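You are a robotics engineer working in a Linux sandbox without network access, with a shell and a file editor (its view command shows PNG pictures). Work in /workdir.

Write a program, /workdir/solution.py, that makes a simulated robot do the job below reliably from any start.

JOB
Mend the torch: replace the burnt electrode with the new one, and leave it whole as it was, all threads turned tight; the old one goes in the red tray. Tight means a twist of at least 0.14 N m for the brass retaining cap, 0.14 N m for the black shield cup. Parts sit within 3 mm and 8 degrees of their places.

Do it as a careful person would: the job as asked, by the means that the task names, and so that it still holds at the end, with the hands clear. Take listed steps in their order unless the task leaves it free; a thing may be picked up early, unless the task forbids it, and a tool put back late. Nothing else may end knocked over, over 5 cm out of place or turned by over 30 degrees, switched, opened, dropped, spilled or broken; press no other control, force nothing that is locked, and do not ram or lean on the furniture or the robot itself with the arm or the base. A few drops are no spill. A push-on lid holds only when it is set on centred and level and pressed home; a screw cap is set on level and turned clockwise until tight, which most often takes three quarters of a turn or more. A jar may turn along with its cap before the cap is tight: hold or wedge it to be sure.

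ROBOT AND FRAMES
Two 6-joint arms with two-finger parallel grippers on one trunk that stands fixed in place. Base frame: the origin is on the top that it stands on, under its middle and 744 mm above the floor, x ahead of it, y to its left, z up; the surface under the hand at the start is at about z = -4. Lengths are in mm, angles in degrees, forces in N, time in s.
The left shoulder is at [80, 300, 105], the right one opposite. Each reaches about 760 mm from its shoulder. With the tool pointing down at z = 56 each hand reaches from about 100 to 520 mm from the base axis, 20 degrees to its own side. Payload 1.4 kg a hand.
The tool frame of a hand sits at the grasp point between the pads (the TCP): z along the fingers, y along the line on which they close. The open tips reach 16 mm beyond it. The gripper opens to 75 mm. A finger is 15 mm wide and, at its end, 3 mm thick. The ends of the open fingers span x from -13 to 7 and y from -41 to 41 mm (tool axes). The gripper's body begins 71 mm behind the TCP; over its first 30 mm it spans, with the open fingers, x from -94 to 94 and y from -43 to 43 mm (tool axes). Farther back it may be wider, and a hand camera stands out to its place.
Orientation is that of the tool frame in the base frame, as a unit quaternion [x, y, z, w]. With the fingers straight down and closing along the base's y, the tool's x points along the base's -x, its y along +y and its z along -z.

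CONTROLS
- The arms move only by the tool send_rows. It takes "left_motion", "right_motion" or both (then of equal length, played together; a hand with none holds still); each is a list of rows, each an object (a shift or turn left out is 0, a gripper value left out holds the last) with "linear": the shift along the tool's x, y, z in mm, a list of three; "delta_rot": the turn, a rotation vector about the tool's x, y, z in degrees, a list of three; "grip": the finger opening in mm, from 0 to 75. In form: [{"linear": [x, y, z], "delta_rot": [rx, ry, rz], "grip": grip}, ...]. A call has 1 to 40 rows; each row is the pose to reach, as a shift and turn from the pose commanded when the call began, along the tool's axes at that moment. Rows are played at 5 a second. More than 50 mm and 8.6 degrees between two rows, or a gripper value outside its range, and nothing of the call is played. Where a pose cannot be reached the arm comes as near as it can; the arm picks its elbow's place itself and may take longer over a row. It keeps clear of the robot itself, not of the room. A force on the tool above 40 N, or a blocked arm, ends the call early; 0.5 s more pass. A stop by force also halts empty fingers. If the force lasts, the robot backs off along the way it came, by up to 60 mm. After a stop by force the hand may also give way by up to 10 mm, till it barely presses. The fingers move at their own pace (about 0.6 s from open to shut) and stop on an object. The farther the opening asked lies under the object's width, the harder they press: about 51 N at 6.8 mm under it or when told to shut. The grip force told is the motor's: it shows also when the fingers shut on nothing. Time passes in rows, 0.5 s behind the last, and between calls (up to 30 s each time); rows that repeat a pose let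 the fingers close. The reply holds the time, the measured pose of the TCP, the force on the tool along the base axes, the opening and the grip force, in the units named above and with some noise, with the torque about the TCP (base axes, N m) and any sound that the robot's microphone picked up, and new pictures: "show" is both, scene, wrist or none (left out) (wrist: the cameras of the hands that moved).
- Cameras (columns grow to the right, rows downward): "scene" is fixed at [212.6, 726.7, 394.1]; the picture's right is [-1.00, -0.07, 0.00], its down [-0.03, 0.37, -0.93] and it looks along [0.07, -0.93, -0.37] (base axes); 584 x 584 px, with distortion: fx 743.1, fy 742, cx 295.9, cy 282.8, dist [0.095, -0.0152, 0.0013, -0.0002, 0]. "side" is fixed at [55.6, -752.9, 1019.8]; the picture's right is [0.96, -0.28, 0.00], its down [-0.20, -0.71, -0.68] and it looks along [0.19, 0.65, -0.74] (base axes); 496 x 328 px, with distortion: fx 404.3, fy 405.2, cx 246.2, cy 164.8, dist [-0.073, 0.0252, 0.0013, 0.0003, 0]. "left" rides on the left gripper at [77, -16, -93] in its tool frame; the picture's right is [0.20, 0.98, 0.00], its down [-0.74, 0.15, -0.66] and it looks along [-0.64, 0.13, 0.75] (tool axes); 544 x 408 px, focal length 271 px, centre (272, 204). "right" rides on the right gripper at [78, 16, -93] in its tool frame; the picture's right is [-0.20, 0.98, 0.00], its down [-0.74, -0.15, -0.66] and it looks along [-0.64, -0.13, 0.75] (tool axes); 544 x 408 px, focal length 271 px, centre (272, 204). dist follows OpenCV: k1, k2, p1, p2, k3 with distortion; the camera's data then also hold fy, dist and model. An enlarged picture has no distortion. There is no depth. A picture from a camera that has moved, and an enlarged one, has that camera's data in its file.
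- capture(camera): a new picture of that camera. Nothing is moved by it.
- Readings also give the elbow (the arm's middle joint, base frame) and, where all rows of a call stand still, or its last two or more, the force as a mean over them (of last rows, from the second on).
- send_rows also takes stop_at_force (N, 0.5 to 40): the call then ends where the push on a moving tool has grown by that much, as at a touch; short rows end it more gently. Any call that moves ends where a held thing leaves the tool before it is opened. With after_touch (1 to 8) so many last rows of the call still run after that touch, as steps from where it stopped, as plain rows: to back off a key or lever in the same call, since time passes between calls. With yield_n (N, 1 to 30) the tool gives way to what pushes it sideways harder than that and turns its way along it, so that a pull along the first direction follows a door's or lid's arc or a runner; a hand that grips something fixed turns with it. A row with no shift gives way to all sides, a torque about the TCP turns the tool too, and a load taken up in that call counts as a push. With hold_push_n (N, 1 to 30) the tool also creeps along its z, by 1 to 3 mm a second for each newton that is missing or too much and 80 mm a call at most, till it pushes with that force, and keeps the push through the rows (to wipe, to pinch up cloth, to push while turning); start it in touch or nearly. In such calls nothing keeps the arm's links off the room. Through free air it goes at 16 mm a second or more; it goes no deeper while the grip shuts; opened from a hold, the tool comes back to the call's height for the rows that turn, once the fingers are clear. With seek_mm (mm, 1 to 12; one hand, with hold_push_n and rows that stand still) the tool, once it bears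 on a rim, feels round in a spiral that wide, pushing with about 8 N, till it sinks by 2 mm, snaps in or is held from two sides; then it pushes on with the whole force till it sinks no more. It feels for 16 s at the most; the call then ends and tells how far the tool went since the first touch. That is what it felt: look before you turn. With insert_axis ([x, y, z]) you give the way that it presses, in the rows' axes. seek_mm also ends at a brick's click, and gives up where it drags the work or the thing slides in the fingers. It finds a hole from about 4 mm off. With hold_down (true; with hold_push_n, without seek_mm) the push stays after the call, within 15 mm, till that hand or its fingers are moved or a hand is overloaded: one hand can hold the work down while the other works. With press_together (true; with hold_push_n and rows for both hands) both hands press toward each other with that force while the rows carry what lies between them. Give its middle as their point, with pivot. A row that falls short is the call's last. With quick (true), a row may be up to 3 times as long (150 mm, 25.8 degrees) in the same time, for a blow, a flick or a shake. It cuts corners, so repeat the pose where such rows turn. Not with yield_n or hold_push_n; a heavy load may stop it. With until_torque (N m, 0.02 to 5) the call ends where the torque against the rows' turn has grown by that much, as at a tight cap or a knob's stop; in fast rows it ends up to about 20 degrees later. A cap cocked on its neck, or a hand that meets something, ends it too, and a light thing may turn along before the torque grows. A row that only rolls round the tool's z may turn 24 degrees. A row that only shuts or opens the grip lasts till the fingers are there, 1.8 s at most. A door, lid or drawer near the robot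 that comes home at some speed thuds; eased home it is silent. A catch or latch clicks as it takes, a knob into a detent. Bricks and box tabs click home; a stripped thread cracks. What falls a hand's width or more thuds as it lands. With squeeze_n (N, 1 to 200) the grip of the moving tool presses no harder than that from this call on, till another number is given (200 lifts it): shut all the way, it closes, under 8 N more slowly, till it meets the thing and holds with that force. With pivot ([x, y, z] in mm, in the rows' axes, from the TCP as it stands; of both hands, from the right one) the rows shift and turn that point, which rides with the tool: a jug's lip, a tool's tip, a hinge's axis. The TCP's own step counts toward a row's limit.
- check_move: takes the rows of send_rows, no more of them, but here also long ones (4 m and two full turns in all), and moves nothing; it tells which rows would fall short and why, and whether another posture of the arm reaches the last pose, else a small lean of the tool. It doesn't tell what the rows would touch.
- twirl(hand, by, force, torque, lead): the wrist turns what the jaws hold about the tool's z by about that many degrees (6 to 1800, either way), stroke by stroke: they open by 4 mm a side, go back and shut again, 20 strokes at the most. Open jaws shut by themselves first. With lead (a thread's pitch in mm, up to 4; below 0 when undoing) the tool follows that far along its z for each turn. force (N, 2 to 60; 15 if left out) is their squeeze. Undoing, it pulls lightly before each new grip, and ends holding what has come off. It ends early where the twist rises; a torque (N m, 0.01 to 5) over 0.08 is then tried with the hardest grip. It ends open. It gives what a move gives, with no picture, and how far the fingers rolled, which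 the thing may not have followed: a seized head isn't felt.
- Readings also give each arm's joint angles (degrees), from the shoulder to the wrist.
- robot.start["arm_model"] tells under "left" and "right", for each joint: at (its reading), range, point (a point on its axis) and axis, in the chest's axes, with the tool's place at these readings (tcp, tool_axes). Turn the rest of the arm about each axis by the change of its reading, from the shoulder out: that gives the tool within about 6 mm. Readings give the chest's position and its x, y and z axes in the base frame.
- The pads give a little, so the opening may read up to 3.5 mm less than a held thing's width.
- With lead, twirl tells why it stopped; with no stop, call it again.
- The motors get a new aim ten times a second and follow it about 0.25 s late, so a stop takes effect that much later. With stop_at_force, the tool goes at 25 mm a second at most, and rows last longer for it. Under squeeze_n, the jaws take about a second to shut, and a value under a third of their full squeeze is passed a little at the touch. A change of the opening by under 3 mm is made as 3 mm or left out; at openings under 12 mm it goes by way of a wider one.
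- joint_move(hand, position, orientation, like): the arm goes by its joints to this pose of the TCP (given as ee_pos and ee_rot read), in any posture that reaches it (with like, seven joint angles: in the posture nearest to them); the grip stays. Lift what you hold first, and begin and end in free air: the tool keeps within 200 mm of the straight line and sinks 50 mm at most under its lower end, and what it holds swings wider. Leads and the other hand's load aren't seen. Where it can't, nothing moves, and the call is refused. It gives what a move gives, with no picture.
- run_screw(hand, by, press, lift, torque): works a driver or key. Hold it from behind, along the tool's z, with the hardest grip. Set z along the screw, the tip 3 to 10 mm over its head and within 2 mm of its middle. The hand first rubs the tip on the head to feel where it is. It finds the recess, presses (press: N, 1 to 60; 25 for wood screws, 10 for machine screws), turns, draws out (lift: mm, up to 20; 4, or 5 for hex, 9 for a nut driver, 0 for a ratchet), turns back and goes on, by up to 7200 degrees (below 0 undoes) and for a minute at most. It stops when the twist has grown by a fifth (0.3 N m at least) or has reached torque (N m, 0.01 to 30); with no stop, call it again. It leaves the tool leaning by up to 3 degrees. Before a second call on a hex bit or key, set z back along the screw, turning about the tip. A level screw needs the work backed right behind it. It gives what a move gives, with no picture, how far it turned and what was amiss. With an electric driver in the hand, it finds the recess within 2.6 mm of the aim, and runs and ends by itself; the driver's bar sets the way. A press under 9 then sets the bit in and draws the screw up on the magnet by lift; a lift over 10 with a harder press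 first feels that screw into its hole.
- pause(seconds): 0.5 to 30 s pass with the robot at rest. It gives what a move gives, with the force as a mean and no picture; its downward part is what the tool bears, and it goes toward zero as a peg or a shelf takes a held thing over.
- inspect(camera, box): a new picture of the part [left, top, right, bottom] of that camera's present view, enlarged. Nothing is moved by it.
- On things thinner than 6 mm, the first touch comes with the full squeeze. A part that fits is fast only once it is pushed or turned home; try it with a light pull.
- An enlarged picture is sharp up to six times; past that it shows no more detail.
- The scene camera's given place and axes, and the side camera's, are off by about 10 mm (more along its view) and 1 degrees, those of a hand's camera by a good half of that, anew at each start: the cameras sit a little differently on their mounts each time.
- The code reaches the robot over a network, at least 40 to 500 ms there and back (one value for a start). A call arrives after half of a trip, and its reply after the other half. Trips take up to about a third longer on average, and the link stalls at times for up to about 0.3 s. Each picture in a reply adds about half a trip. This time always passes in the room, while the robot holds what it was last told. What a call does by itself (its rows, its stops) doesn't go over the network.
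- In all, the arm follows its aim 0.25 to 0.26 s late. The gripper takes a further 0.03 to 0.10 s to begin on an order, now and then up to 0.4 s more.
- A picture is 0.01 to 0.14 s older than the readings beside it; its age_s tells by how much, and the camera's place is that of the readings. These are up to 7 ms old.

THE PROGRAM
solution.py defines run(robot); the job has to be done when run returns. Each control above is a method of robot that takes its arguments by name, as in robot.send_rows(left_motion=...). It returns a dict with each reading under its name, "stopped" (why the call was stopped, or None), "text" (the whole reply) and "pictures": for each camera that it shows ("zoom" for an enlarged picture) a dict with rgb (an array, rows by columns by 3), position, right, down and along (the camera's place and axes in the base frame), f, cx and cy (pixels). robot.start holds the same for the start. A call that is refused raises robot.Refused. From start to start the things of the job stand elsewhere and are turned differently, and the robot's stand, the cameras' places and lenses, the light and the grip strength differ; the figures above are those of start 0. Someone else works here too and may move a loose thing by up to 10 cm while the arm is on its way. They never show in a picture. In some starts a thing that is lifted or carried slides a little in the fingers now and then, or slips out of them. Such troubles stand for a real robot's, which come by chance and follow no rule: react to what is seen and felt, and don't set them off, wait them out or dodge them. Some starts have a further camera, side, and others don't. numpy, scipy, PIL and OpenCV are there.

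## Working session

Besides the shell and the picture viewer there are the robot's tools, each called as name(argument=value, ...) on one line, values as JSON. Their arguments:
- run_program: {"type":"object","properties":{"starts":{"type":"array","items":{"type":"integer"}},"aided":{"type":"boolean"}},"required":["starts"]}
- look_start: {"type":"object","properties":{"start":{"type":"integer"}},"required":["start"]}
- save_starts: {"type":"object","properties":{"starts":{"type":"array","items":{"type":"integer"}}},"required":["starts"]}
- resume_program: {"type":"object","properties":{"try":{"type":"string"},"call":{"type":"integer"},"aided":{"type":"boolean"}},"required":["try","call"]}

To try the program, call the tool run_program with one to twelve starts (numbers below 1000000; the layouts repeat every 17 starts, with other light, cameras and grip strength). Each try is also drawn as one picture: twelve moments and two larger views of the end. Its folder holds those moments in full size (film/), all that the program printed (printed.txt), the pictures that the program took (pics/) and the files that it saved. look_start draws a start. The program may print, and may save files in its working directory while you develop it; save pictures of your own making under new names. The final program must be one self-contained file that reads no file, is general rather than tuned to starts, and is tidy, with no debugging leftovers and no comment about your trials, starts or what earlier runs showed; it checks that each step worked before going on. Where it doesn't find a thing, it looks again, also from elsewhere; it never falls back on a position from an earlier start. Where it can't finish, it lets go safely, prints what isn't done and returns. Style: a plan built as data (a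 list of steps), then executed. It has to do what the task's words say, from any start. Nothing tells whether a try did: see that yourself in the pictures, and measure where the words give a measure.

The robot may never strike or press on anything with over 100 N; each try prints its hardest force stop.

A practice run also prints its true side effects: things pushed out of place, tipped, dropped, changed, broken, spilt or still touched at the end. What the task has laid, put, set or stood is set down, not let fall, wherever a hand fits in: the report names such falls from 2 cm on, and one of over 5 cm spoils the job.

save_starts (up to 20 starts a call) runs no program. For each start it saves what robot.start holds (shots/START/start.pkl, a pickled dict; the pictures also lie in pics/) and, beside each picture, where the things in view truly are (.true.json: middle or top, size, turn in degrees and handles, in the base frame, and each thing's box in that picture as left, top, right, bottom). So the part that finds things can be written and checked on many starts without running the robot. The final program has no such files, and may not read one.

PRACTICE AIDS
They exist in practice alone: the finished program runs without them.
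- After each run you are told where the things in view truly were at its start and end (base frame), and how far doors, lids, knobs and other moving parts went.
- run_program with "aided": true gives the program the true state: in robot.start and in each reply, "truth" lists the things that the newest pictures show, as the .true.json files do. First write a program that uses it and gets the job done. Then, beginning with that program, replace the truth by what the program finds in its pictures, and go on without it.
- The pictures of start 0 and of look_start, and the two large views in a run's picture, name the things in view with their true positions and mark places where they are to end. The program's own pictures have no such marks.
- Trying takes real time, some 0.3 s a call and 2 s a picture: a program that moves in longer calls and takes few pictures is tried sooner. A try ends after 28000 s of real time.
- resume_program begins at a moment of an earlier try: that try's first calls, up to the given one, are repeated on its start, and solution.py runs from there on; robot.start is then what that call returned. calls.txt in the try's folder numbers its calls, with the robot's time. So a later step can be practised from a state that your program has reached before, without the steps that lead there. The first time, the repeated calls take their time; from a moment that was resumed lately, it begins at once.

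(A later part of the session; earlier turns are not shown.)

```bash
cd /workdir && cat src/4_bench.py
```

```text
# --------------------------------------------------------------------------------------- bench

CELL = 5.0
LEVELS = np.r_[0:48:8, 48:300:14]
TRAVEL_HEIGHTS = (0, 110, 145, 185)
# Survey poses of the left hand, mirrored for the right: place from the shoulder, heading.
SURVEY = [((190, -20), -15), ((190, -60), -65), ((180, -110), -115), ((170, -200), -40)]
# Views of the torch: heading from the arm's own, pitch, roll, distance from the torch, height.
CALIBRATION_VIEWS = [(0, 12, 0, 65, 180), (0, 15, 80, 55, 175), (-40, 22, 0, 80, 165), (-50, 0, 0, 45, 160),
                     (0, 30, 0, 90, 160), (50, 0, 0, 45, 160), (40, 22, 0, 80, 165), (0, 15, -80, 55, 175),
                     (25, 15, 0, 110, 85), (-25, 22, 0, 110, 85)]
# How far a guess may be off: turns about x, y, z and shifts along them.
UNKNOWN = (4, 4, 10, 30, 30, 30)
CALIBRATED = (0.2, 0.2, 0.2, 1, 1, 1)
STANDING = (0.5, 0.5, 6, 10, 10, 1.5)
FALLEN = (8, 8, 12, 10, 10, 4)
LOOSE = (4, 4, 4, 2.5, 2.5, 3)


class Bench:
    """What stands where, and how the arms look at it and move among it."""

    def __init__(self, robot):
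        self.arms = [Arm(robot, 'left'), Arm(robot, 'right')]
        self.things = make_things()
        self.whole_torch, self.torch, self.tray = self.things.pop('whole torch'), self.things['torch'], self.things['tray']
        self.parts = [thing for thing in self.things.values() if isinstance(thing, Part)]
        self.album = []
        self.clutter = np.zeros((0, 3))
        self.table = self.axis = None

    # Moving.

    def partner(self, arm):
        return self.arms[arm is self.arms[0]]

    def nearest_arm(self, point):
        return min(self.arms, key=lambda arm: arm.distance(point))

    def known(self, *but):
        return [thing for thing in self.things.values() if thing.pose is not None and thing not in but]

    def obstacles(self, *but):
        clouds = [self.clutter]
        for thing in self.known(*but):
            hollow = (abs(thing.cloud[:, :2]) < (48, 33)).all(axis=1) & (thing is self.tray)
            clouds.append(to_world(thing.pose, thing.cloud[~hollow]))
        return cKDTree(np.vstack(clouds))

    @staticmethod
    def gaps(obstacles, tool, opening):
        near = obstacles.data[obstacles.query_ball_point(to_world(tool, (-20, 0, -95)), 165)]
        return np.r_[hand_gaps(to_local(tool, near), opening), 99]

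    def raised(self, arm, tool, height):
        """Joint angles that put the tool at least that high, leaning it outward if they must."""
        outward = np.cross(toward(arm.heading(tool[:3, 3])), UP)
        for tilt in range(0, 91, 6):
            high = pose(turn(outward * tilt) @ tool[:3, :3], np.r_[tool[:2, 3], max(tool[2, 3], height)])
            joints, reached = arm.solve(high)
            if reached:
                return joints
        raise Setback(f'a place is out of the {arm.hand} arm\'s reach')

    def travel(self, arm, tool, opening=None):
        """Takes the hand to that pose by the lowest way that is clear."""
        obstacles, opening = self.obstacles(arm.load), None if arm.load else opening

        def clear(joints):
            frame = arm.model.tool(joints)
            carried = to_world(frame @ arm.grasp, arm.load.cloud) if arm.load else to_world(frame, [PAD])
            return min(self.gaps(obstacles, frame, opening or arm.opening).min(),
                       obstacles.query(carried, distance_upper_bound=20)[0].min(), carried[:, 2].min()) > 12

        for height in TRAVEL_HEIGHTS:
            stops = [self.raised(arm, frame, height) for frame in (arm.tool, tool)]
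            if all(map(clear, np.linspace(*stops, 25)[1:-1])):
                break
        arm.sweep(stops + [self.raised(arm, tool, 0)], opening)

    def rest(self, arm, work=None):
        """Parks the hand well beside the work, where its camera has the torch in view."""
        place = arm.shoulder + [165, 0, 225]
        for point, room in ((self.torch.centre, 310), (work, 270)):
            if point is not None:
                place[1] = arm.side * max(arm.side * place[1], arm.side * point[1] + room)
        to_torch = (self.torch.centre + 50 * UP - place) @ aim(arm.heading(place), 20)
        tool = pose(aim(arm.heading(place), 20, np.clip(bearing(-to_torch), -108, 108)), place)
        if abs(self.raised(arm, tool, 0) - arm.joints).max() > 4:
            self.travel(arm, tool, opening=75)

    def bring(self, arm, tool, opening=None):
        """Takes the hand to that pose while the other one keeps out of its way."""
        self.rest(self.partner(arm), min(tool[:3, 3], arm.tool[:3, 3], key=lambda point: arm.side * point[1]))
        self.travel(arm, tool, opening)
        self.rest(self.partner(arm), tool[:3, 3])

    def face(self, arm, point, heading=0, pitch=10, roll=0, distance=45, height=170):
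        """Brings the camera to a view of the point. False if there is no reach or room for it."""
        rotation = aim(arm.heading(point) + heading, pitch, roll)
        sight = toward(bearing(rotation @ [-1, 0, 1.2]))
        tool = pose(rotation, np.r_[point[:2], height] - distance * sight)
        if not arm.solve(tool)[1] or arm.distance(tool[:3, 3]) < 125 or self.gaps(self.obstacles(), tool, 75).min() < 8:
            return False
        self.bring(arm, tool, opening=75)
        return True

    # Looking.

    def look(self, arm, point=None, radius=None):
        return arm.view(arm.picture(point, radius), self.partner(arm))

    def measure(self, thing, views, guess, slack, search=8.0):
        """Fits the thing near the guess, after a coarse search up to that far from it."""
        others = self.known(thing, self.tray) if thing in self.things.values() else []
        rows = [np.c_[np.diag(1 / np.array(slack[3:])), np.zeros(3)]]
        for view in views:
            pixel = max(view.depth(to_world(guess, thing.middle)), 30) / view.focal
            score, shift = match(view, thing, guess, shift_grid(search, search, max(1, search / 15)) / pixel, others)
            if score > 0.3:
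                rows.append(np.c_[view.camera[:3, :2].T, shift * pixel])
        rows = np.vstack(rows)
        shift = np.linalg.lstsq(rows[:, :3], rows[:, 3], rcond=None)[0]
        near = Fit(thing, views, guess, slack, others, reach=3)
        far = Fit(thing, views, shifted(guess, shift), slack, others, reach=np.clip(thing.radius / 4, 4, 10))
        return far if far.quality > near.quality + 0.03 else near

    def measure_on_torch(self, part, guess):
        """Fits a part on or over the torch in both cameras, whose places the torch itself corrects."""
        part.pose, top, views = guess, guess[2, 3] + part.height, []
        for arm in self.arms:
            view = self.look(arm, to_world(self.torch.pose, UP * (top + 20) / 2), (top - 20) / 2 + 12)
            fit = self.measure(self.torch, [view], self.torch.pose, CALIBRATED)
            if fit.quality > 0.6:
                view.camera = self.torch.pose @ inv(fit.pose) @ view.camera
                views.append(view)
        return self.measure(part, views, guess, LOOSE)

    def seat(self, part, screwed=False):
        return pose(LEVEL, np.r_[self.axis, part.seat + part.thread * (not screwed)])

    def on_torch(self, frame):
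        return bool(frame is not None and frame[2, 3] > 50 and norm(frame[:2, 3] - self.torch.pose[:2, 3]) < 20)

    def stack_top(self, but):
        return max([self.torch.height] + [part.pose[2, 3] + part.height for part in self.parts
                                          if part is not but and self.on_torch(part.pose)])

    def survey(self):
        """Looks over the table with both hands, learns the fingertips' places and finds the torch."""
        def visit(arm, place, heading):
            place = arm.shoulder + [place[0], place[1] * arm.side, 190]
            roll = arm.heading(place) - heading * arm.side
            arm.sweep([self.raised(arm, pose(aim(arm.heading(place), 10, roll), place), 0)], opening=75)

        self.album = []
        for arm in self.arms:
            visit(arm, *SURVEY[0])
        for arm in self.arms:
            overviews, close_ups = [], []
            for stop in SURVEY:
                visit(arm, *stop)
                overviews.append(arm.picture())
                close_ups.append(arm.picture(to_world(arm.tool, fingertips(0)[0]), 46))
                arm.release(30)
                close_ups.append(arm.picture(to_world(arm.tool, fingertips(0)[0]), 30))
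            visit(arm, *SURVEY[0])
            arm.gains = white_balance(overviews)
            for picture in close_ups:
                tool = arm.model.tool(picture['joints'])
                arm.model.tips += find_fingertips(arm.view(picture), tool, picture['opening'])
            if len(arm.model.tips) < 4:
                raise Setback(f'the {arm.hand} camera does not see its fingertips')
            arm.model.update(self.whole_torch)
            self.album += [(arm, picture) for picture in overviews]
        views = [arm.view(picture) for arm, picture in self.album]
        fits = [Fit(self.whole_torch, [view], options[0][1], UNKNOWN, reach=10)
                for view in views for options in candidates(view, self.whole_torch)[:2] if options[0][0] > 0.3]
        fits = [fit for fit in fits if fit.quality > 0.7]
        if not fits:
            raise Setback('the torch is not to be seen')
        best = min(fits, key=lambda fit: np.trace(fit.spread) / fit.quality ** 4).pose
        self.torch.pose = self.whole_torch.pose = pose(turn(UP * bearing(best[:3, 0])), best[:3, 3] * [1, 1, 0])
        self.axis = best[:2, 3]
        for part in self.parts:
            part.pose = None if part is self.things['new'] else self.seat(part, screwed=True)

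    def sight_torch(self, arm):
        torch, doubt = self.whole_torch, 12 if arm.model.sightings else 50
        picture = arm.picture(torch.centre - 12 * UP, 62 + doubt)
        view = arm.view(picture)
        fit = self.measure(torch, [view], torch.pose, UNKNOWN, search=doubt)
        fit = Fit(torch, [view], fit.pose, UNKNOWN, reach=4)
        if fit.quality > 0.7:
            arm.model.add_sighting(picture['joints'], fit)
            arm.model.update(torch)
            self.album.append((arm, picture))

    def calibrate(self, arm):
        """Learns the arm's errors from views of the torch from many sides."""
        for viewpoint in CALIBRATION_VIEWS:
            high_enough = len(arm.model.sightings) >= 3 or viewpoint[-1] >= 160
            if high_enough and self.face(arm, self.whole_torch.centre, *viewpoint):
                self.sight_torch(arm)
        self.rest(arm)
        self.sight_torch(arm)
        if len(arm.model.sightings) < 6:
            raise Setback(f'the {arm.hand} camera has too few good views of the torch')

    def map_table(self):
        """Takes all space as cluttered through which no camera has seen the green table top."""
        mast = np.mean([arm.shoulder for arm in self.arms], axis=0) - self.arms[0].chain.points[0] * [1, 0, 0]
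        grid = mast + np.stack(np.meshgrid(np.arange(-40, 640, CELL), np.arange(-560, 560, CELL), LEVELS,
                                           indexing='ij'), axis=-1)
        empty = np.zeros(grid.shape[:3], bool)
        for arm, picture in self.album:
            view = arm.view(picture)
            green = cv2.erode(cv2.medianBlur(view.shade('green'), 3) * view.clear, np.ones((3, 3)),
                              iterations=int(view.focal / 150))
            empty |= sample(green, view.project(grid.reshape(len(grid), -1, 3))).reshape(empty.shape) > 0.5
        empty = np.logical_or.accumulate(empty, axis=2)
        empty |= (abs(to_local(self.torch.pose, grid)[..., :2]) < (62, 47)).all(axis=-1)
        full = ~empty & (LEVELS < 20 + 2 * CELL * ndimage.distance_transform_edt(~empty[..., 0])[..., None])
        full |= norm((grid - mast)[..., :2], axis=-1) < 55
        self.clutter = grid[full & ~ndimage.binary_erosion(full, border_value=1)] + 4 * UP
        self.table = cKDTree(grid[..., 0, :][~full[..., 0]])

    def near_table(self, thing, frame):
        return self.table.query(to_world(frame, thing.middle) * [1, 1, 0])[0] < 55

    def still_bare(self, arm, place, radius):
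        """Looks whether the table is still bare round the place, and notes what is not."""
        view = self.look(arm, place, radius + 15)
        cells = self.table.data[self.table.query_ball_point(place, radius)]
        sight = cells[:, None] + unit(view.eye - cells)[:, None] * np.arange(0, 200, 5)[:, None]
        cells = cells[self.obstacles().query(sight, distance_upper_bound=20)[0].min(axis=1) > 10]
        strange = cv2.medianBlur(1 - view.shade('green'), 5) * cv2.erode(view.clear, np.ones((15, 15)))
        cells = cells[sample(strange, view.project(cells[None]))[0] > 0.8]
        if len(cells) >= 6:
            self.clutter = np.vstack([self.clutter] + [cells + UP * level for level in range(4, 50, 8)])
        return len(cells) < 6

    def examine(self, thing, point):
        """Looks closely from two sides for the thing near the point and notes its pose if it is there."""
        arm, views = self.nearest_arm(point), []
        for heading, pitch, height in ((-30, 10, 130), (30, 10, 130), (-30, 15, 170), (30, 15, 170), (0, 25, 170),
                                       (-70, 5, 160), (70, 5, 160), (0, 35, 130), (25, 35, 110)):
            if len(views) < 2 and self.face(arm, point, heading, pitch, 0, pitch * height / 50, height):
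                views.append(self.look(arm, point, max(thing.radius, thing.height / 2) + 25))
        others = self.known(thing, self.tray)
        guesses = [guess for view in views for options in candidates(view, thing, others)[:2]
                   for score, guess in options[:3] if score > 0.3]
        fits = [Fit(thing, views, guess, FALLEN, others) for guess in guesses]
        for fit in fits:
            fit.quality = np.mean([Fit(thing, [view], fit.pose, CALIBRATED, others, reach=2).quality for view in views])
        fits = [fit for fit in fits if fit.quality > 0.7 and -5 < to_world(fit.pose, thing.cloud)[:, 2].min() < 20]
        if fits:
            thing.pose = max(fits, key=lambda fit: fit.quality).pose
            outline = cKDTree(to_world(thing.pose, thing.cloud)[:, :2])
            self.clutter = self.clutter[outline.query(self.clutter[:, :2], distance_upper_bound=20)[0] > 12]
        return bool(fits)

    def overviews(self, point):
        """Views in which to look for a thing: earlier ones, then new ones round the point and the torch."""
        if point is None:
            yield [arm.view(picture) for arm, picture in self.album if picture['f'] == arm.lens['f']]
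            point = self.torch.centre
        places = [point] + [point + 110 * toward(heading) for heading in (180, -90, 90, 0)]
        places += [self.torch.centre + 220 * toward(heading) for heading in (-130, -90, -45, 45, 90, 130)]
        for place in places:
            for arm in sorted(self.arms, key=lambda arm: arm.distance(place)):
                if arm.distance(place) < 480 and (self.face(arm, place, 0, 10, 0, 50, 190)
                                                  or self.face(arm, place, 0, 20, 0, 100, 190)):
                    yield [self.look(arm)]

    def search(self, thing):
        """Finds a thing that stands or lies somewhere on the table."""
        last = None if thing.pose is None else thing.centre
        thing.pose, tried = None, []
        for views in self.overviews(last):
            others = self.known(thing, self.tray)
            leads = [options[0] for view in views for options in candidates(view, thing, others)]
            for score, guess in sorted(leads, key=lambda lead: -lead[0])[:4]:
                point = to_world(guess, thing.middle)
                if score > 0.35 and self.near_table(thing, guess) and sum(norm(point - old) < 15 for old in tried) < 2:
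                    tried.append(point)
                    if self.examine(thing, point):
                        thing.astray = False
                        return
        raise Setback(f'the {thing.name} is not to be found')
```

```bash
cd /workdir && cat src/5_job.py; cat dev/hook.py; cat mk.sh; cat dev/ed.py; cat dev/lib.py
```

```text
# ----------------------------------------------------------------------------------------- job

CARRY_SQUEEZE = 25
CLEARANCE = 20
OVER_LOOSE_THINGS = 75
STROKE = 100
LEAD = 1.4
TIGHT = 0.35
TRIES = 6


class Job(Bench):
    """The steps of the work."""

    # Choosing grasps and places.

    def rise(self, part, frame):
        """How far a part must go up from that pose to be free to travel."""
        return self.stack_top(part) + CLEARANCE - frame[2, 3] if self.on_torch(frame) else OVER_LOOSE_THINGS

    def hover(self, part, frame, tool):
        """The pose over a grasp at which the fingers, and the part if they hold it, are free to travel."""
        top = to_world(frame, part.cloud)[:, 2].max()
        return shifted(tool, UP * max(self.rise(part, frame), top + CLEARANCE - lowest_point(tool, part.opening)))

    def cost(self, arm, part, frame, tool, obstacles):
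        """How awkward it is to hold the part in that pose with the tool in that one; inf if impossible."""
        joints, reached = arm.solve(tool)
        hover = self.hover(part, frame, tool)
        if not reached or lowest_point(tool, part.opening) < 0 or not arm.solve(hover, joints)[1]:
            return np.inf
        gaps = np.r_[self.gaps(obstacles, tool, part.opening), self.gaps(obstacles, hover, part.opening)]
        sight = np.linspace(to_world(tool, arm.model.true_mount[:3, 3]), to_world(frame, part.middle), 10)[1:7]
        room = np.minimum(joints - arm.chain.low, arm.chain.high - joints).min()
        return (max(0, 18 - gaps.min()) / 3 + 5 * np.log1p(np.sum(gaps <= 0))
                + max(0, 12 - obstacles.query(sight)[0].min()) / 3 + max(0, 10 - room) / 2
                + abs(joints[5]) / 60 + ((arm.distance(tool[:3, 3]) - 280) / 120) ** 2)

    def grasps(self, arm, part, frame):
        """Poses of the tool that grip the part across its axis, each with a cost for its slant."""
        point = to_world(frame, UP * part.hold)
        if abs(frame[2, 2]) > 0.95:
            slants = [(arm.heading(point) + heading, pitch, abs(pitch - 20) / 10)
                      for heading in range(-90, 91, 30) for pitch in (10, 20, 30)]
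        else:
            slants = [(bearing(frame[:3, 2] * side), pitch * side, (lean(frame) + pitch) / 20)
                      for side in (1, -1) for pitch in (-35, -20, 0, 30)]
        for heading, pitch, cost in slants:
            rotation = aim(heading, pitch)
            tool = pose(rotation, point - rotation @ PAD)
            yield shifted(tool, UP * np.clip(1.2 - lowest_point(tool, part.opening), 0, 4)), cost

    def placing(self, arm, part, grasp, frame, obstacles):
        """The least cost, and the tool's pose, to bring a part in that grasp to that pose in any heading."""
        tool = frame @ inv(grasp)
        ahead = arm.heading(frame[:3, 3]) - bearing(np.cross(tool[:3, 1], UP))
        options = []
        for heading in range(-120, 121, 30):
            change = np.r_[UP * (ahead + heading), 0, 0, 0]
            turned = displaced(frame, change, part.middle)
            tool = turned @ inv(grasp)
            options.append((self.cost(arm, part, turned, tool, obstacles), turned))
        return min(options, key=lambda option: option[0])

    def free_place(self, arm, part):
        """A place on the table with room for the part and the hand, near the torch and out of the way."""
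        obstacles = self.obstacles(part)
        places = self.table.data[::3]
        room = cKDTree(obstacles.data[:, :2]).query(places[:, :2])[0] - part.radius
        reach = norm(places - arm.shoulder, axis=1)
        costs = (np.maximum(45 - room, 0) / 4 + norm((places - self.torch.centre)[:, :2], axis=1) / 60
                 + (np.maximum(abs(reach - 290) - 80, 0) / 20) ** 2 + 99 * (room < 15))
        for other in self.parts:
            if other is not part and other.pose is not None and not self.on_torch(other.pose):
                costs += np.maximum(75 + part.height / 2 - norm((places - other.centre)[:, :2], axis=1), 0) / 20
        options = []
        for _ in range(8):
            place = places[np.argmin(costs)]
            frame = pose(LEVEL, place)
            ease = min(self.cost(arm, part, frame, tool, obstacles) for tool, slant in self.grasps(arm, part, frame)
                       if not slant)
            options.append((costs.min() + ease, frame))
            costs += 99 * (norm(places - place, axis=1) < 30)
        return min(options, key=lambda option: option[0])[1]

    def choose_grasp(self, part, target=None):
        """The best arm and tool pose to take the part, such that it can then be brought to the target."""
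        obstacles, options = self.obstacles(part), []
        for arm in self.arms:
            onward = {}
            for tool, slant in self.grasps(arm, part, part.pose):
                cost = slant + self.cost(arm, part, part.pose, tool, obstacles)
                if cost < np.inf and target is not None:
                    grasp = inv(tool) @ part.pose
                    key = round(np.degrees(np.arctan2(grasp[0, 2], grasp[2, 2])) / 5)
                    if key not in onward:
                        onward[key] = self.placing(arm, part, grasp, target, obstacles)[0]
                    cost += onward[key]
                options.append((cost, arm, tool))
        return min(options, key=lambda option: option[0])

    # Handling.

    def track(self, arm, part, views):
        """Measures a part again as the hand closes in on it."""
        if self.on_torch(part.pose):
            fit = self.measure_on_torch(part, part.pose)
        else:
            views.append(self.look(arm, part.centre, max(part.radius, part.height / 2) + 18))
            slack = STANDING if lean(part.pose) < 8 else FALLEN
            fit = self.measure(part, views[-1:], part.pose, slack)
            if len(views) > 1 and fit.quality > 0.55:
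                both = self.measure(part, views, fit.pose, slack, search=1)
                fit = both if both.quality > 0.7 else fit
        if fit.quality < 0.55:
            part.astray = True
            raise Setback(f'the {part.name} is not where it was')
        part.pose = fit.pose

    def holder(self, part):
        return next((arm for arm in self.arms if arm.load is part), None)

    def pick(self, part, target=None):
        """Takes the part up and returns the arm that holds it."""
        if self.holder(part):
            return self.holder(part)
        cost, arm, tool = self.choose_grasp(part, target)
        if cost == np.inf:
            raise Setback(f'the {part.name} cannot be gripped where it is')
        offset, views = tool[:3, 3] - to_world(part.pose, UP * part.hold), []
        self.bring(arm, self.hover(part, part.pose, tool), part.opening)
        for within in (3.0, 0.7)[self.on_torch(part.pose):]:
            self.track(arm, part, views)
            tool = pose(tool[:3, :3], to_world(part.pose, UP * part.hold) + offset)
            arm.move(shifted(tool, UP * 6 * (within > 1)), within)
        arm.shut(part, CARRY_SQUEEZE)
        grasp = inv(arm.tool) @ part.pose
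        grasp = displaced(grasp, np.r_[turn_vector(swing(grasp[:3, 2], unit(grasp[:3, 2] * [1, 0, 1]))),
                                       0, -to_world(grasp, UP * part.hold)[1], 0], UP * part.hold)
        arm.load, arm.grasp = part, grasp
        lift = self.hover(part, part.pose, tool)[2, 3] - tool[2, 3]
        lifted = arm.push(shifted(arm.model.tool(arm.goal), UP * lift), pace=6)
        self.check_load(arm)
        if not lifted:
            arm.release(part.opening)
            raise Setback(f'the {part.name} does not come up')
        return arm

    @staticmethod
    def check_load(arm):
        part = arm.load
        if not arm.holds(part):
            arm.load, part.astray = None, True
            raise Setback(f'the {part.name} has left the fingers')

    def check_grasp(self, arm):
        """Measures how the load lies in the fingers, over the torch."""
        self.check_load(arm)
        fit = self.measure_on_torch(arm.load, arm.load.pose)
        if fit.quality > 0.55:
            arm.load.pose, arm.grasp = fit.pose, inv(arm.tool) @ fit.pose

    def carry(self, arm, target):
        """Brings the load over the target; returns the target in the heading that suits the arm."""
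        part = arm.load
        cost, target = self.placing(arm, part, arm.grasp, target, self.obstacles(part))
        if cost == np.inf:
            raise Setback(f'the {part.name} cannot be brought to its place')
        self.bring(arm, self.hover(part, target, target @ inv(arm.grasp)))
        self.check_load(arm)
        return target

    def let_go(self, arm):
        part = arm.load
        self.check_load(arm)
        arm.release(part.opening)
        arm.move(self.hover(part, part.pose, arm.tool))

    def set_down(self, arm, target):
        """Sets the load down on the table or in the tray and sees that it stays there."""
        part = arm.load
        fit = self.measure(part, [self.look(arm, part.centre, part.height / 2 + 18)], part.pose, LOOSE)
        if fit.quality > 0.55 and norm(difference(fit.pose, part.pose, part.middle)[3:]) > 3:
            arm.grasp = inv(arm.tool) @ fit.pose
        tool = target @ inv(arm.grasp)
        arm.move(shifted(tool, 9 * UP))
        arm.lower(tool)
        self.let_go(arm)
        self.track(arm, part, [])

    def locate(self, part):
        """Makes sure that the part's pose is known, looking on the torch first if it went astray."""
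        if not part.astray and part.pose is not None:
            return
        last, arm = part.pose, self.nearest_arm(self.torch.centre)
        if last is not None and last[2, 3] > 50 and self.face(arm, self.torch.centre, 0, 20, 0, 40, 160):
            fit = self.measure_on_torch(part, self.seat(part))
            part.pose = fit.pose if fit.quality > 0.75 else last
            part.astray = fit.quality <= 0.75
        if part.astray or part.pose is None:
            self.search(part)

    # Threads.

    def thread_tool(self, arm, part, roll, rise=0.0):
        place = self.seat(part, screwed=True)[:3, 3] + UP * (part.hold + PAD[2] + rise)
        return pose(aim(arm.heading(place), 0, roll), place)

    def straddle(self, part):
        """Brings the open fingers of the better placed arm straight down round a threaded part."""
        arm = min(self.arms, key=lambda arm: (not arm.solve(self.thread_tool(arm, part, 0, 3))[1],
                                              arm.distance(self.torch.centre)))
        tool = self.thread_tool(arm, part, 0)
        self.bring(arm, shifted(tool, UP * (self.stack_top(None) + CLEARANCE + 16 - tool[2, 3])), part.opening)
        arm.move(arm.model.tool(arm.solve(tool)[0]))
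        return arm

    def roll(self, arm, part, start, end, rise=(0, 0), **options):
        count = int(abs(end - start) / 7.5) + 2
        return arm.follow([self.thread_tool(arm, part, *step)
                           for step in np.linspace((start, rise[0]), (end, rise[1]), count)], **options)

    def present_roll(self, arm):
        return bearing(aim(arm.heading(self.torch.centre), 0).T @ arm.model.tool(arm.goal)[:3, 0])

    def regrip(self, arm, part, roll, squeeze):
        arm.release(part.opening)
        arm.goal = arm.joints
        if not self.roll(arm, part, self.present_roll(arm), roll):
            raise Setback(f'the open fingers met something round the {part.name}')
        arm.move(self.thread_tool(arm, part, roll), within=1.0)
        arm.shut(part, squeeze)

    def leave_thread(self, arm, part):
        """Lets go, draws back and returns how far over its screwed-down place the part is."""
        arm.release(part.opening)
        self.roll(arm, part, self.present_roll(arm), 0)
        place = to_world(self.torch.pose, UP * (self.stack_top(None) + CLEARANCE + 16))
        arm.move(pose(aim(arm.heading(place), 20), place))
        self.track(arm, part, [])
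        return part.pose[2, 3] - part.seat

    def unscrew(self, part):
        if self.holder(part) or not self.on_torch(part.pose):
            return
        arm = self.straddle(part)
        lead, free = LEAD * 2 * STROKE / 360, False
        for _ in range(10):
            self.regrip(arm, part, STROKE, 35)
            self.roll(arm, part, STROKE, -STROKE, (0, lead))
            held, height = arm.model.tool(arm.goal), arm.tool[2, 3]
            arm.push(shifted(held, 6 * UP), pace=3)
            free = arm.tool[2, 3] - height > 4
            arm.push(held, pace=3)
            if free:
                break
        part.pose = self.seat(part)
        if self.leave_thread(arm, part) < part.thread - 1.5 or not free:
            raise Setback(f'the {part.name} is still on its thread')
        self.axis = part.centre[:2]

    def wrench(self, arm, part, friction):
        """Turns on degree by degree with a firm grip; tells whether the twist reached the aim."""
        self.regrip(arm, part, -60, 45)
        twists = [0]
        for roll in range(-59, -10):
            arm.push(self.thread_tool(arm, part, roll))
            twists.append(arm.twist - friction)
            if twists[-1] > TIGHT + 0.1 or np.mean(twists[-2:]) > TIGHT:
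                return True
            if len(twists) > 12 and max(twists) < 0.12:
                return False
        return np.median(twists[-20:]) > 0.6 * TIGHT

    def tighten(self, part):
        arm = self.straddle(part)
        lead, tight, idling = LEAD * 2 * STROKE / 360, False, [0]
        for stroke in range(10):
            self.regrip(arm, part, -STROKE, 18)
            ran = self.roll(arm, part, -STROKE, STROKE, (-1.2, -1.2 - lead), until_torque=0.15)
            if ran and stroke < 5:
                idling.append(max(arm.twist, 0))
            elif self.wrench(arm, part, np.median(idling)):
                tight = True
                break
        part.pose = self.seat(part, screwed=True)
        if self.leave_thread(arm, part) > 1.5 or not tight:
            raise Setback(f'the {part.name} is not screwed down tight')

    # Moving parts.

    def set_aside(self, part):
        if self.on_torch(part.pose) or self.holder(part):
            arm = self.pick(part)
            for _ in range(4):
                target = self.carry(arm, self.free_place(arm, part))
                if self.still_bare(arm, target[:3, 3], part.radius + 30):
                    break
            self.set_down(arm, target)

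    def in_tray(self, part):
        return not self.holder(part) and (abs(to_local(self.tray.pose, part.centre)) < (48, 33, 30)).all()

    def discard(self, part):
        self.locate(self.tray)
        if not self.in_tray(part):
            arm = self.pick(part, self.tray_floor)
            target = self.carry(arm, self.tray_floor)
            self.track(arm, self.tray, [])
            self.set_down(arm, target)

    @property
    def tray_floor(self):
        return pose(LEVEL, np.r_[self.tray.centre[:2], 4])

    def revisit_tray(self, part):
        self.search(self.tray)
        self.search(part)

    def seated(self, part, frame):
        miss = frame[:3, 3] - self.seat(part)[:3, 3]
        return norm(miss[:2]) < 2.5 and -part.thread - 1.8 < miss[2] < 1.8 and lean(frame) < 7

    def mount(self, part):
        if not self.holder(part) and self.seated(part, part.pose):
            return
        arm = self.pick(part, self.seat(part))
        seat = self.carry(arm, self.seat(part))
        mouth = self.stack_top(part) - seat[2, 3]
        self.check_grasp(arm)
        arm.move(shifted(seat @ inv(arm.grasp), UP * (mouth + 9)))
        for miss in [0 * UP] * 3 + [toward(heading) for heading in (0, 180, 90, 270, 45, 225)]:
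            self.check_grasp(arm)
            if self.seated(part, part.pose):
                break
            tool, height = shifted(seat @ inv(arm.grasp), miss), min(part.pose[2, 3] - seat[2, 3], mouth)
            for gap in (5, 2.5):
                arm.move(shifted(tool, UP * (height + gap)), within=0.7)
            arm.lower(tool)
        else:
            raise Setback(f'the {part.name} does not go onto its seat')
        self.let_go(arm)
        self.track(arm, part, [])
        if not self.seated(part, part.pose):
            raise Setback(f'the {part.name} did not stay on its seat')

    def finish(self):
        if self.torch.pose is not None:
            for arm in sorted(self.arms, key=lambda arm: arm.side * (arm.tool[1, 3] - self.torch.centre[1])):
                self.rest(arm)

    def recover(self):
        """Draws the hands straight up from whatever they were doing."""
        for arm in self.arms:
            if arm.tool[2, 3] < 160:
                if not arm.load:
                    arm.release(min(75, arm.opening + 12))
                arm.goal = arm.joints
                arm.sweep([self.raised(arm, arm.tool, height) for height in np.linspace(arm.tool[2, 3], 175, 5)[1:]])

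    def put_down(self):
        for arm in self.arms:
            if arm.load:
                self.set_aside(arm.load)

    def attempt(self, text, subject, actions):
        """Carries out a step of the plan, beginning it again after a setback; tells whether it worked."""
        subjects = {**self.things, **{arm.hand: arm for arm in self.arms}}
        for attempt in range(TRIES):
            try:
                if attempt:
                    self.recover()
                for action in actions:
                    action(self, *([subjects[subject]] if subject else []))
                return True
            except (Setback, self.arms[0].robot.Refused) as trouble:
                print(f'While trying to {text}: {trouble}')
        return False


PLAN = [
    ('look over the table', None, [Job.survey]),
    ('calibrate the left arm', 'left', [Job.calibrate]),
    ('calibrate the right arm', 'right', [Job.calibrate]),
    ('map the table', None, [Job.map_table]),
    ('find the tray', 'tray', [Job.locate]),
    ('find the new electrode', 'new', [Job.locate]),
    ('take the shield cup off', 'cup', [Job.locate, Job.unscrew, Job.set_aside]),
    ('take the retaining cap off', 'cap', [Job.locate, Job.unscrew, Job.set_aside]),
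    ('take the nozzle off', 'nozzle', [Job.locate, Job.set_aside]),
    ('take the swirl ring off', 'ring', [Job.locate, Job.set_aside]),
    ('put the burnt electrode in the tray', 'burnt', [Job.locate, Job.discard]),
    ('put the new electrode in', 'new', [Job.locate, Job.mount]),
    ('put the swirl ring on', 'ring', [Job.locate, Job.mount]),
    ('put the nozzle on', 'nozzle', [Job.locate, Job.mount]),
    ('screw the retaining cap on', 'cap', [Job.locate, Job.mount, Job.tighten]),
    ('screw the shield cup on', 'cup', [Job.locate, Job.mount, Job.tighten]),
    ('see that the burnt electrode is in the tray', 'burnt', [Job.revisit_tray, Job.discard]),
]
CLOSING = [
    ('put down what the hands hold', None, [Job.recover, Job.put_down]),
    ('take the hands clear', None, [Job.finish]),
]


def run(robot):
    job = Job(robot)
    undone = list(itertools.dropwhile(lambda step: job.attempt(*step), PLAN))
    undone += [step for step in CLOSING if not job.attempt(*step)]
    print('Not done: ' + '; '.join(step[0] for step in undone) if undone else 'The torch is mended.')


# ======================= development hook (not part of the final program)
import pickle as _pk, time as _time, traceback as _tb, builtins as _bi
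np.set_printoptions(precision=1, suppress=True, linewidth=220)
_S = dict(log=[], rec=[], truth={}, n=0, fits=0, job=None, clock=0, depth=0, t0=None, img={})
def _L(*a):
    _S['log'].append('[%d %.0fs] ' % (_S['n'], _S['clock']) + ' ' * _S['depth'] + ' '.join(('%.2f' % x if isinstance(x, (float, np.floating)) else str(x)) for x in a))
def print(*a): _L('!!', *a); _S.setdefault('out', []).append('[%d] ' % _S['n'] + ' '.join(map(str, a))[:110])
class _Rob:
    def __init__(s, r): s.r = r; s.start = r.start; s.Refused = r.Refused; s.note(r.start)
    def note(s, rep):
        for t in rep.get('truth') or []:
            if 'centre' not in t: continue
            _S['truth'][t['name']] = (t, _S['n'])
            if t['name'] == 'black shield cup' and _S['t0'] is None: _S['t0'] = t
    def __getattr__(s, name):
        def call(**kw):
            _S['n'] += 1
            rep = getattr(s.r, name)(**kw); s.note(rep); _S['clock'] = rep.get('clock', _S['clock'])
            keep = dict(rep); keep['pictures'] = {k: {**p, 'rgb': None} for k, p in (rep.get('pictures') or {}).items()}
            for p in (rep.get('pictures') or {}).values(): p['n'] = _S['n']
            _S['rec'].append((name, {k: (v if 'motion' not in k else len(v)) for k, v in kw.items()}, keep))
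            extra = [l for l in rep.get('text', '').split('\n') if l and not l.startswith(('left', 'right', 'chest', 'clock'))]
            if name == 'send_rows' and (rep['stopped'] or extra): _L('   ROBOT', rep['stopped'], str(extra)[:200])
            return rep
        return call
_NAMES = {'burnt electrode': 'burnt electrode', 'new electrode': 'new electrode', 'swirl ring': 'cream swirl ring', 'nozzle': 'copper torch nozzle', 'retaining cap': 'brass retaining cap', 'shield cup': 'black shield cup', 'red tray': 'red tray'}
def _rel(p): return np.array(p) - _S['job'].torch.pose[:3, 3]
def _true(thing):
    t, n = _S['truth'].get(_NAMES.get(thing.name), (None, 0)); t0 = _S['t0']
    if t is None or t0 is None: return ''
    d = (bearing(_S['job'].torch.pose[:3, 0]) - t0['yaw'] + 90) % 180 - 90
    return 'TRUE@%d %s tilt %s' % (n, turn(UP * d) @ (np.array(t['centre']) - t0['centre']) + [0, 0, 96], t['tilt'])
def _draw(v, th, T, others):
    im = np.clip(v.rgb, 0, 255).astype(np.uint8)
    for c, P, N, _ in v.outlines(th, T, others):
        for u, x in zip(v.project(P), v.edge_offsets(c, P, N, 1.3)): cv2.circle(im, tuple(int(round(a)) for a in u), 1, (0, 255, 255) if abs(x) < .6 else (255, 0, 255), -1)
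    return im[::-1, ::-1]
def _wrap(cls, name, after=None, before=None):
    f = getattr(cls, name)
    def g(*a, **k):
        if before: before(*a, **k)
        r = f(*a, **k)
        if after: after(r, *a, **k)
        return r
    setattr(cls, name, g)
_wrap(View, '__init__', lambda r, s, p, g, c, h, *a: s.__dict__.update(n=p.get('n'), args=({**p, 'rgb': None}, g, c, h)))
def _save(s, th, views, T, **kw):
    others = s.known(th, s.tray) if th in s.things.values() else []
    _S.setdefault('meas', []).append(dict(thing=[k for k, t in {**s.things, 'whole torch': s.whole_torch}.items() if t is th][0], views=[(v.args, v.camera) for v in views], T=T, n=_S['n'],
        others={k: t.pose for k, t in s.things.items() if t in others}, **kw))
def _m(f, s, th, views, guess, slack, **k):
    if th is s.torch and f.quality > .7 and norm(difference(f.pose, guess, th.middle)[3:]) < 2.5: return
    _L('measure', th.name, [v.n for v in views], 'q', f.quality, 'at', _rel(to_world(f.pose, th.middle)), 'lean', lean(f.pose), 'd', difference(f.pose, guess, th.middle), _true(th))
    _save(s, th, views, f.pose, guess=guess, slack=slack, q=f.quality)
_wrap(Bench, 'measure', _m)
_wrap(Bench, 'look', lambda v, s, *a, **k: _S.__setitem__('views', _S.get('views', [])[-1:] + [v]))
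def _e(r, s, th, p):
    _L('examine', th.name, _rel(p), r, *([_rel(th.centre), 'lean', lean(th.pose)] if r else []), _true(th))
    _save(s, th, _S.get('views', []), th.pose if r else pose(LEVEL, p - th.middle), guess=None, slack=None, q=float(r))
_wrap(Bench, 'examine', _e)
def _lo(r, a, tool): _L('lower ->', r, 'F', a.force, 'side', difference(a.tool, tool)[3:5])
_wrap(Arm, 'lower', _lo)
_wrap(Arm, 'shut', lambda r, a, p, q: _L('shut', a.hand, p.name, a.opening, 'F', a.force) if q == CARRY_SQUEEZE else None)
def _mv(r, a, tool, within=3.0, **k):
    if within < 1: _L('move', _S['n'] - _S['n0'], 'calls, miss', difference(a.tool, tool))
_wrap(Arm, 'move', _mv, lambda *a, **k: _S.__setitem__('n0', _S['n']))
_wrap(Job, 'choose_grasp', lambda r, s, p, *a: _L('grasp', p.name, 'cost', r[0], r[1].hand, 'q', r[1].solve(r[2])[0], 'z', r[2][:3, 2]))
_wrap(Job, 'carry', lambda r, s, a, t: _L('carried to', _rel(r[:3, 3]), 'q', a.joints))
_wrap(Job, 'wrench', lambda r, s, a, p, f: _L('wrench', r, f, [x[2][a.hand + '_wrist_torque'][2] for x in _S['rec'][_S['w0'] + 2:]]), lambda *a: _S.__setitem__('w0', len(_S['rec'])))
_wrap(Job, 'roll', lambda r, s, a, p, x, y, *z, **k: _L('stroke', r, 'roll', s.present_roll(a), 'z', a.tool[2, 3], 'F', a.force, 'M', a.twist, 'w', a.opening) if z else None)
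_wrap(Bench, 'still_bare', lambda r, s, a, p, q: _L('bare', r, _rel(p)))
_run = run
def run(robot):
    _wrap(Job, '__init__', lambda r, s, *a: _S.__setitem__('job', s))
    def logged(text, f):
        def g(job, *a):
            _S['depth'] = 0; _L('STEP', text, '/', f.__name__, 'cpu %.0f' % _time.process_time()); _S['depth'] = 2
            r = f(job, *a)
            if a and isinstance(a[0], Arm):
                m = a[0].model; th = job.whole_torch
                res = np.array([difference(m.camera(q) @ S, th.pose, th.middle) for q, S, _ in m.sightings])
                _L('cal', len(res), 'rms*10', res.std(0) * 10, 'err', m.errors, 'tips', np.array([norm(to_local(m.true_mount, t)[:2] - u * to_local(m.true_mount, t)[2]) for t, u in m.tips]))
            return r
        return g
    PLAN[:] = [(t, s, [logged(t, f) for f in fs]) for t, s, fs in PLAN][:_UPTO]
    try: _run(_Rob(robot))
    except Exception: _L(_tb.format_exc()); _S.setdefault('out', []).append(_tb.format_exc()[-400:])
    finally:
        j = _S['job']
        open('log.txt', 'w').write('\n'.join(_S['log']) + '\n')
        _pk.dump(dict(rec=_S['rec'], meas=_S.get('meas'), start={**robot.start, 'pictures': None}, clutter=j.clutter.astype(np.float32), table=None if j.table is None else j.table.data, poses={k: t.pose for k, t in j.things.items()}, cal=[(a.model.mount, a.model.errors, a.gains) for a in j.arms]), open('log.pkl', 'wb'))
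        _bi.print('\n'.join(_S.get('out', [])[-8:]))
# usage: mk.sh final | mk.sh [extra python line]
cd /workdir
cat src/[1-9]_*.py > solution.py
if [ "$1" != final ]; then cat dev/hook.py >> solution.py; echo "_UPTO = 99" >> solution.py; echo "$1" >> solution.py; fi
python3 -c "import solution"
def sub(f,a,b):
    f={'g':'src/1_geometry.py','v':'src/2_vision.py','a':'src/3_arm.py','b':'src/4_bench.py','j':'src/5_job.py','h':'dev/hook.py'}.get(f,f)
    s=open('/workdir/'+f).read();assert s.count(a)==1,(f,a,s.count(a));open('/workdir/'+f,'w').write(s.replace(a,b))
import sys,pickle,glob,time,os;sys.path.insert(0,'/workdir/dev')
from PIL import Image
for f in sorted(glob.glob('/workdir/src/[1-9]_*.py')): exec(compile(open(f).read(),f,'exec'))
from mont import mont
np.set_printoptions(precision=2,suppress=True,linewidth=200)
class Run:
    def __init__(s,name):
        a,_,b=name.partition('_');s.dir=f'/workdir/runs/{int(a):03d}_start{b}' if not name.startswith(('/','runs')) else name
        s.D=pickle.load(open(s.dir+'/log.pkl','rb'));s.meas=s.D['meas'] or [];s.rec=s.D['rec']
        fs=sorted([f for f in glob.glob(s.dir+'/pics/*.png') if '/000_' not in f],key=lambda f:int(os.path.basename(f).split('_')[0]))
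        ns=[i+1 for i,r in enumerate(s.rec) if r[0] in('inspect','capture')];s.files=dict(zip(ns,fs[len(fs)-len(ns):]))
    def rgb(s,n): return np.array(Image.open(s.files[n]).convert('RGB'))
    def views(s,m):
        out=[]
        for (p,g,c,h),cam in m['views']:
            v=View({**p,'rgb':s.rgb(p['n'])},g,c,h);v.camera=cam;v.n=p['n'];out.append(v)
        return out
    def others(s,m,TH):
        for k,T in m['others'].items(): TH[k].pose=T
        return [TH[k] for k in m['others']]
def draw(v,th,T,others=(),crop=False):
    im=np.clip(v.rgb,0,255).astype(np.uint8);k=1;o0=np.zeros(2)
    if crop:
        c=to_world(T,th.middle);r=(max(th.radius,th.height/2)*1.25+6)*v.focal/v.depth(c);k=150/r;o0=v.project(c)-r
        im=cv2.warpAffine(im,np.array([[k,0,-k*o0[0]],[0,k,-k*o0[1]]]),(300,300))
    for c,P,N,_ in v.outlines(th,T,others):
        o=v.edge_offsets(c,P,N,1.3)
        for u,x in zip((v.project(P)-o0)*k,o): cv2.circle(im,tuple(int(round(a)) for a in u),1,(0,255,255) if abs(x)<.5 else (255,0,255),-1)
    return im[::-1,::-1]
```

```bash
cd /workdir && cat dev/map.py dev/ex.py dev/sm.py dev/raw.py; ls runs | tail -20; ls shots | head -40; cat runs/014_start14/log.txt | cut -c1-200 | tail -60
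```

```text
exec(open('/workdir/dev/lib.py').read())
import re
ims=[];lab=[]
for name in sys.argv[1:]:
    R=Run(name);D=R.D;im=np.zeros((350,540,3),np.uint8);px=lambda p:(int(270-p[1]/2),int(325-p[0]/2))
    for p in D['table']: cv2.circle(im,px(p),2,(60,110,60),-1)
    c=D['clutter'];c=c[np.argsort(c[:,2])]
    for p in c: k=int(min(255,60+p[2]*1.3));cv2.circle(im,px(p),1,(k,k,k),-1)
    t0=D['poses']['torch'][:3,3];cv2.circle(im,px(t0),14,(0,80,255),-1)
    if D['poses']['tray'] is not None: cv2.circle(im,px(D['poses']['tray'][:3,3]),18,(255,0,0),1)
    for l in open(R.dir+'/log.txt'):
        g=re.search(r'carried to \[([^\]]*)\]',l)
        if g: cv2.circle(im,px(t0+np.array(g[1].split(),float)),7,(255,255,0),1)
    for y in(300,-300): cv2.circle(im,px((80,y)),20,(255,0,255),1)
    ims.append(im);lab.append(name)
mont(ims,'/workdir/v/b.png',3,1,lab)
# ex.py RUN... : re-run logged examine steps
exec(open('/workdir/dev/lib.py').read())
TH=make_things();ims=[];lab=[]
for name in sys.argv[1:]:
    R=Run(name);out=[]
    for m in R.meas:
        if m['guess'] is not None: continue
        th=TH[m['thing']];views=R.views(m);others=R.others(m,TH)
        gs=[(s,g) for view in views for options in candidates(view, th, others)[:2] for s,g in options[:3] if s>.3]
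        fits=sorted([(Fit(th,views,g,FALLEN,others),s) for s,g in gs],key=lambda f:-f[0].quality)
        q=np.mean([Fit(th,[v],fits[0][0].pose,CALIBRATED,others,reach=2).quality for v in views]) if fits else 0;out.append('%s%s:%.2f'%(m['thing'],'' if m['q'] else '(F)',q))
        if q<.8 or not m['q']: ims+=[draw(v,th,fits[0][0].pose if fits else m['T'],others,1) for v in views];lab+=['%s %d %.2f'%(name,v.n,q) for v in views]
    print(name,*out)
if ims: mont(ims[:20],'/workdir/v/a.png',6,.85,lab[:20])
# sm.py RUN cols scale crop selectors...   (selector: thing name or call number)
exec(open('/workdir/dev/lib.py').read())
R=Run(sys.argv[1]);TH=make_things();ims=[];lab=[];seen=set()
for m in R.meas:
    if m['thing'] in sys.argv[5:] or str(m['n']) in sys.argv[5:]:
        for v in R.views(m):
            if v.n in seen: continue
            seen.add(v.n);ims.append(draw(v,TH[m['thing']],m['T'],R.others(m,TH),int(sys.argv[4])));lab.append('%d %s q%.2f'%(v.n,m['thing'],m['q']))
mont(ims,'/workdir/v/a.png',int(sys.argv[2]),float(sys.argv[3]),lab)
# raw.py RUN cols scale calls...
exec(open('/workdir/dev/lib.py').read())
R=Run(sys.argv[1]);ns=[int(a) for a in sys.argv[4:]]
mont([R.rgb(n)[::-1,::-1] for n in ns],'/workdir/v/b.png',int(sys.argv[2]),float(sys.argv[3]),[str(n) for n in ns])
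010_start10
011_start3
012_start12
012_start3
013_start0
013_start1
013_start2
013_start4
013_start5
013_start6
014_start10
014_start11
014_start13
014_start14
014_start15
014_start16
014_start3
014_start7
014_start8
014_start9
0
1
10
11
12
13
14
15
16
2
3
4
5
6
7
8
9
[245 496s]   measure nozzle [245] q 0.87 at [-82.1 136.2  86.2] lean 0.52 d [-0.  -0.5  0.2 -0.   0.2 -0.4] TRUE@245 [-83.4 136.   88. ] tilt 0
[253 507s]   lower -> -1.83 F [ 0.2 -1.3  6.6] side [0.5 0.7]
[256 511s]   measure nozzle [256] q 0.91 at [-82.8 137.5  11.6] lean 0.39 d [ 0.1  0.2  1.  -0.5  0.4  1.6] TRUE@256 [-83.4 137.   13. ] tilt 0
[256 511s] STEP take the swirl ring off / locate cpu 33
[256 511s] STEP take the swirl ring off / set_aside cpu 33
[256 511s]   grasp swirl ring cost 2.98 right q [ 50.8  -9.4 118.2  48.5  89.2   1.1] z [ 0.2  0.3 -0.9]
[260 516s]   measure swirl ring [259, 260] q 0.98 at [-0.1  0.1 91.9] lean 0.95 d [ 0.8 -0.5 -0.6 -0.1  0.1 -0.1] TRUE@260 [ 0.  0. 92.] tilt 0
[263 520s]   move 3 calls, miss [-0.1  0.   0.1  0.7 -0.1 -0.2]
[264 523s]   shut right swirl ring 19.80 F [ 0.4 -0.3  0.2]
[266 528s]   carried to [ 67.  -93.5   0. ] q [ 27.9  -7.6 118.6  50.3  99.   31.2]
[267 528s]   bare True [ 67.  -93.5   0. ]
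[268 528s]   measure swirl ring [268] q 0.46 at [ 67.4 -92.9  82.6] lean 0.81 d [ 0.4  0.7 -0.   0.1  0.2 -0.8] TRUE@268 [ 66.9 -92.8  83. ] tilt 1
[275 538s]   lower -> -0.26 F [-0.6 -0.1  8.8] side [-0.4 -0.5]
[278 542s]   measure swirl ring [278] q 1.00 at [ 67.6 -93.7   7.2] lean 0.51 d [-0.   0.   0.5  1.3  1.1  1.3] TRUE@278 [ 65.9 -93.8   8. ] tilt 0
[278 542s] STEP put the burnt electrode in the tray / locate cpu 34
[278 542s] STEP put the burnt electrode in the tray / discard cpu 34
[278 542s]   grasp burnt electrode cost 5.62 left q [65.1 22.6 81.  53.9 88.   2.5] z [ 0.1 -0.3 -0.9]
[282 551s]   measure torch [282] q 0.00 at [ 0.  0. 42.] lean 0.00 d [0. 0. 0. 0. 0. 0.] 
[282 551s]   measure burnt electrode [281] q 1.00 at [-0.3  0.2 92.2] lean 0.20 d [-0.2 -0.   0.1 -0.3  0.2  0.2] TRUE@281 [-1.  0. 92.] tilt 0
[285 556s]   move 3 calls, miss [ 0.   0.1  0.1  0.3 -0.8 -0.1]
[286 558s]   shut left burnt electrode 12.20 F [-0.3  0.9  1. ]
[288 563s]   carried to [ 11.7 148.6   4. ] q [ 53.4  -2.8 109.5  54.3  98.5  32.8]
[289 563s]   measure red tray [289] q 1.00 at [ 12.5 148.5  11.3] lean 0.35 d [ 0.1 -0.1  0.1  0.8 -0.2 -0.3] TRUE@289 [ 11.8 148.9  12. ] tilt 0
[290 563s]   measure burnt electrode [290] q 0.94 at [  9.9 148.   99.2] lean 3.07 d [-1.1 -2.9  0.1 -0.4 -0.3  0.5] TRUE@290 [  9.8 147.9 100. ] tilt 0
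[298 574s]   lower -> -2.30 F [-0.8 -0.2  9.1] side [0.9 0.3]
[301 578s]   measure burnt electrode [301] q 0.96 at [ 14.4 147.9  21. ] lean 0.05 d [-0.   0.1  0.5  2.4 -1.7  1.3] TRUE@301 [ 11.8 148.9  24. ] tilt 0
[301 578s] STEP put the new electrode in / locate cpu 35
[301 578s] STEP put the new electrode in / mount cpu 35
[301 578s]   grasp new electrode cost 28.89 right q [79.9 33.4 91.8 71.7 88.6  4.1] z [-0.1 -0.3 -0.9]
[304 587s]   measure new electrode [304] q 0.20 at [-125.3   56.4    3.9] lean 69.80 d [  7.5  -1.2 -11.9   2.4  -0.3  -0.8] TRUE@304 [-132.5   42.6   20. ] tilt 0
[304 587s]   !! While trying to put the new electrode in: the new electrode is not where it was
[306 590s] STEP put the new electrode in / locate cpu 36
[312 597s]   examine new electrode [-131.6   42.7   19.9] False TRUE@312 [-132.5   42.6   20. ] tilt 0
[317 609s]   examine new electrode [-78.4 137.5   6.1] False TRUE@317 [-132.5   42.6   20. ] tilt 0
[325 630s]   examine new electrode [-82.8 123.8  19.9] False TRUE@325 [-132.5   42.6   20. ] tilt 0
[329 638s]   examine new electrode [ 38.6 318.6   6.1] False TRUE@329 [-132.5   42.6   20. ] tilt 0
[336 654s]   examine new electrode [-132.4   43.1   20. ] False TRUE@336 [-132.5   42.6   20. ] tilt 0
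[340 664s]   examine new electrode [  76.8 -349.     6.2] False TRUE@340 [-132.5   42.6   20. ] tilt 0
[345 675s]   examine new electrode [-24.4 125.    6.1] False TRUE@345 [-132.5   42.6   20. ] tilt 0
[348 683s]   examine new electrode [ 342.3 -193.8    6.2] False TRUE@348 [-132.5   42.6   20. ] tilt 0
[354 693s]   examine new electrode [  79.8 -251.4    6.1] False TRUE@354 [-132.5   42.6   20. ] tilt 0
[359 702s]   examine new electrode [286.7 203.8   6.1] False TRUE@359 [-132.5   42.6   20. ] tilt 0
[366 714s]   examine new electrode [ 241.9 -214.8    6.2] False TRUE@366 [-132.5   42.6   20. ] tilt 0
[373 728s]   examine new electrode [-84.6 149.   19.9] False TRUE@373 [-132.5   42.6   20. ] tilt 0
[381 752s]   examine new electrode [37.3 96.7  6.1] False TRUE@381 [-132.5   42.6   20. ] tilt 0
[381 752s]   examine new electrode [350.9  88.6   6.2] False TRUE@381 [-132.5   42.6   20. ] tilt 0
[385 758s]   examine new electrode [ 40.3 317.2   6.1] False TRUE@385 [-132.5   42.6   20. ] tilt 0
[385 758s]   !! While trying to put the new electrode in: the new electrode is not to be found
[387 763s] STEP put the new electrode in / locate cpu 52
[392 778s]   examine new electrode [-134.1   40.9   19.9] False TRUE@392 [-132.5   42.6   20. ] tilt 0
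[396 782s]   examine new electrode [-132.3   43.1   19.9] False TRUE@396 [-132.5   42.6   20. ] tilt 0
[401 794s]   examine new electrode [ 33.6 316.4  20. ] False TRUE@401 [-132.5   42.6   20. ] tilt 0
[409 815s]   examine new electrode [-83.  120.2  19.9] False TRUE@409 [-132.5   42.6   20. ] tilt 0
[416 832s]   examine new electrode [  75.  -339.4    6.1] False TRUE@416 [-132.5   42.6   20. ] tilt 0
[420 839s]   examine new electrode [  91.  -333.9    6.2] False TRUE@420 [-132.5   42.6   20. ] tilt 0
[427 855s]   examine new electrode [-78.5 135.9   6.1] False TRUE@427 [-132.5   42.6   20. ] tilt 0
[427 855s]   examine new electrode [-52.7 439.3   6.1] False TRUE@427 [-132.5   42.6   20. ] tilt 0
[430 864s]   !! While trying to put the new electrode in: the left arm was stopped on its way
[433 870s]   !! While trying to take the hands clear: the left arm was stopped on its way
[434 872s]   !! Not done: put the new electrode in; put the swirl ring on; put the nozzle on; screw the retaining cap on; screw the shield cup on; see that the burnt electrode is in the tray
```

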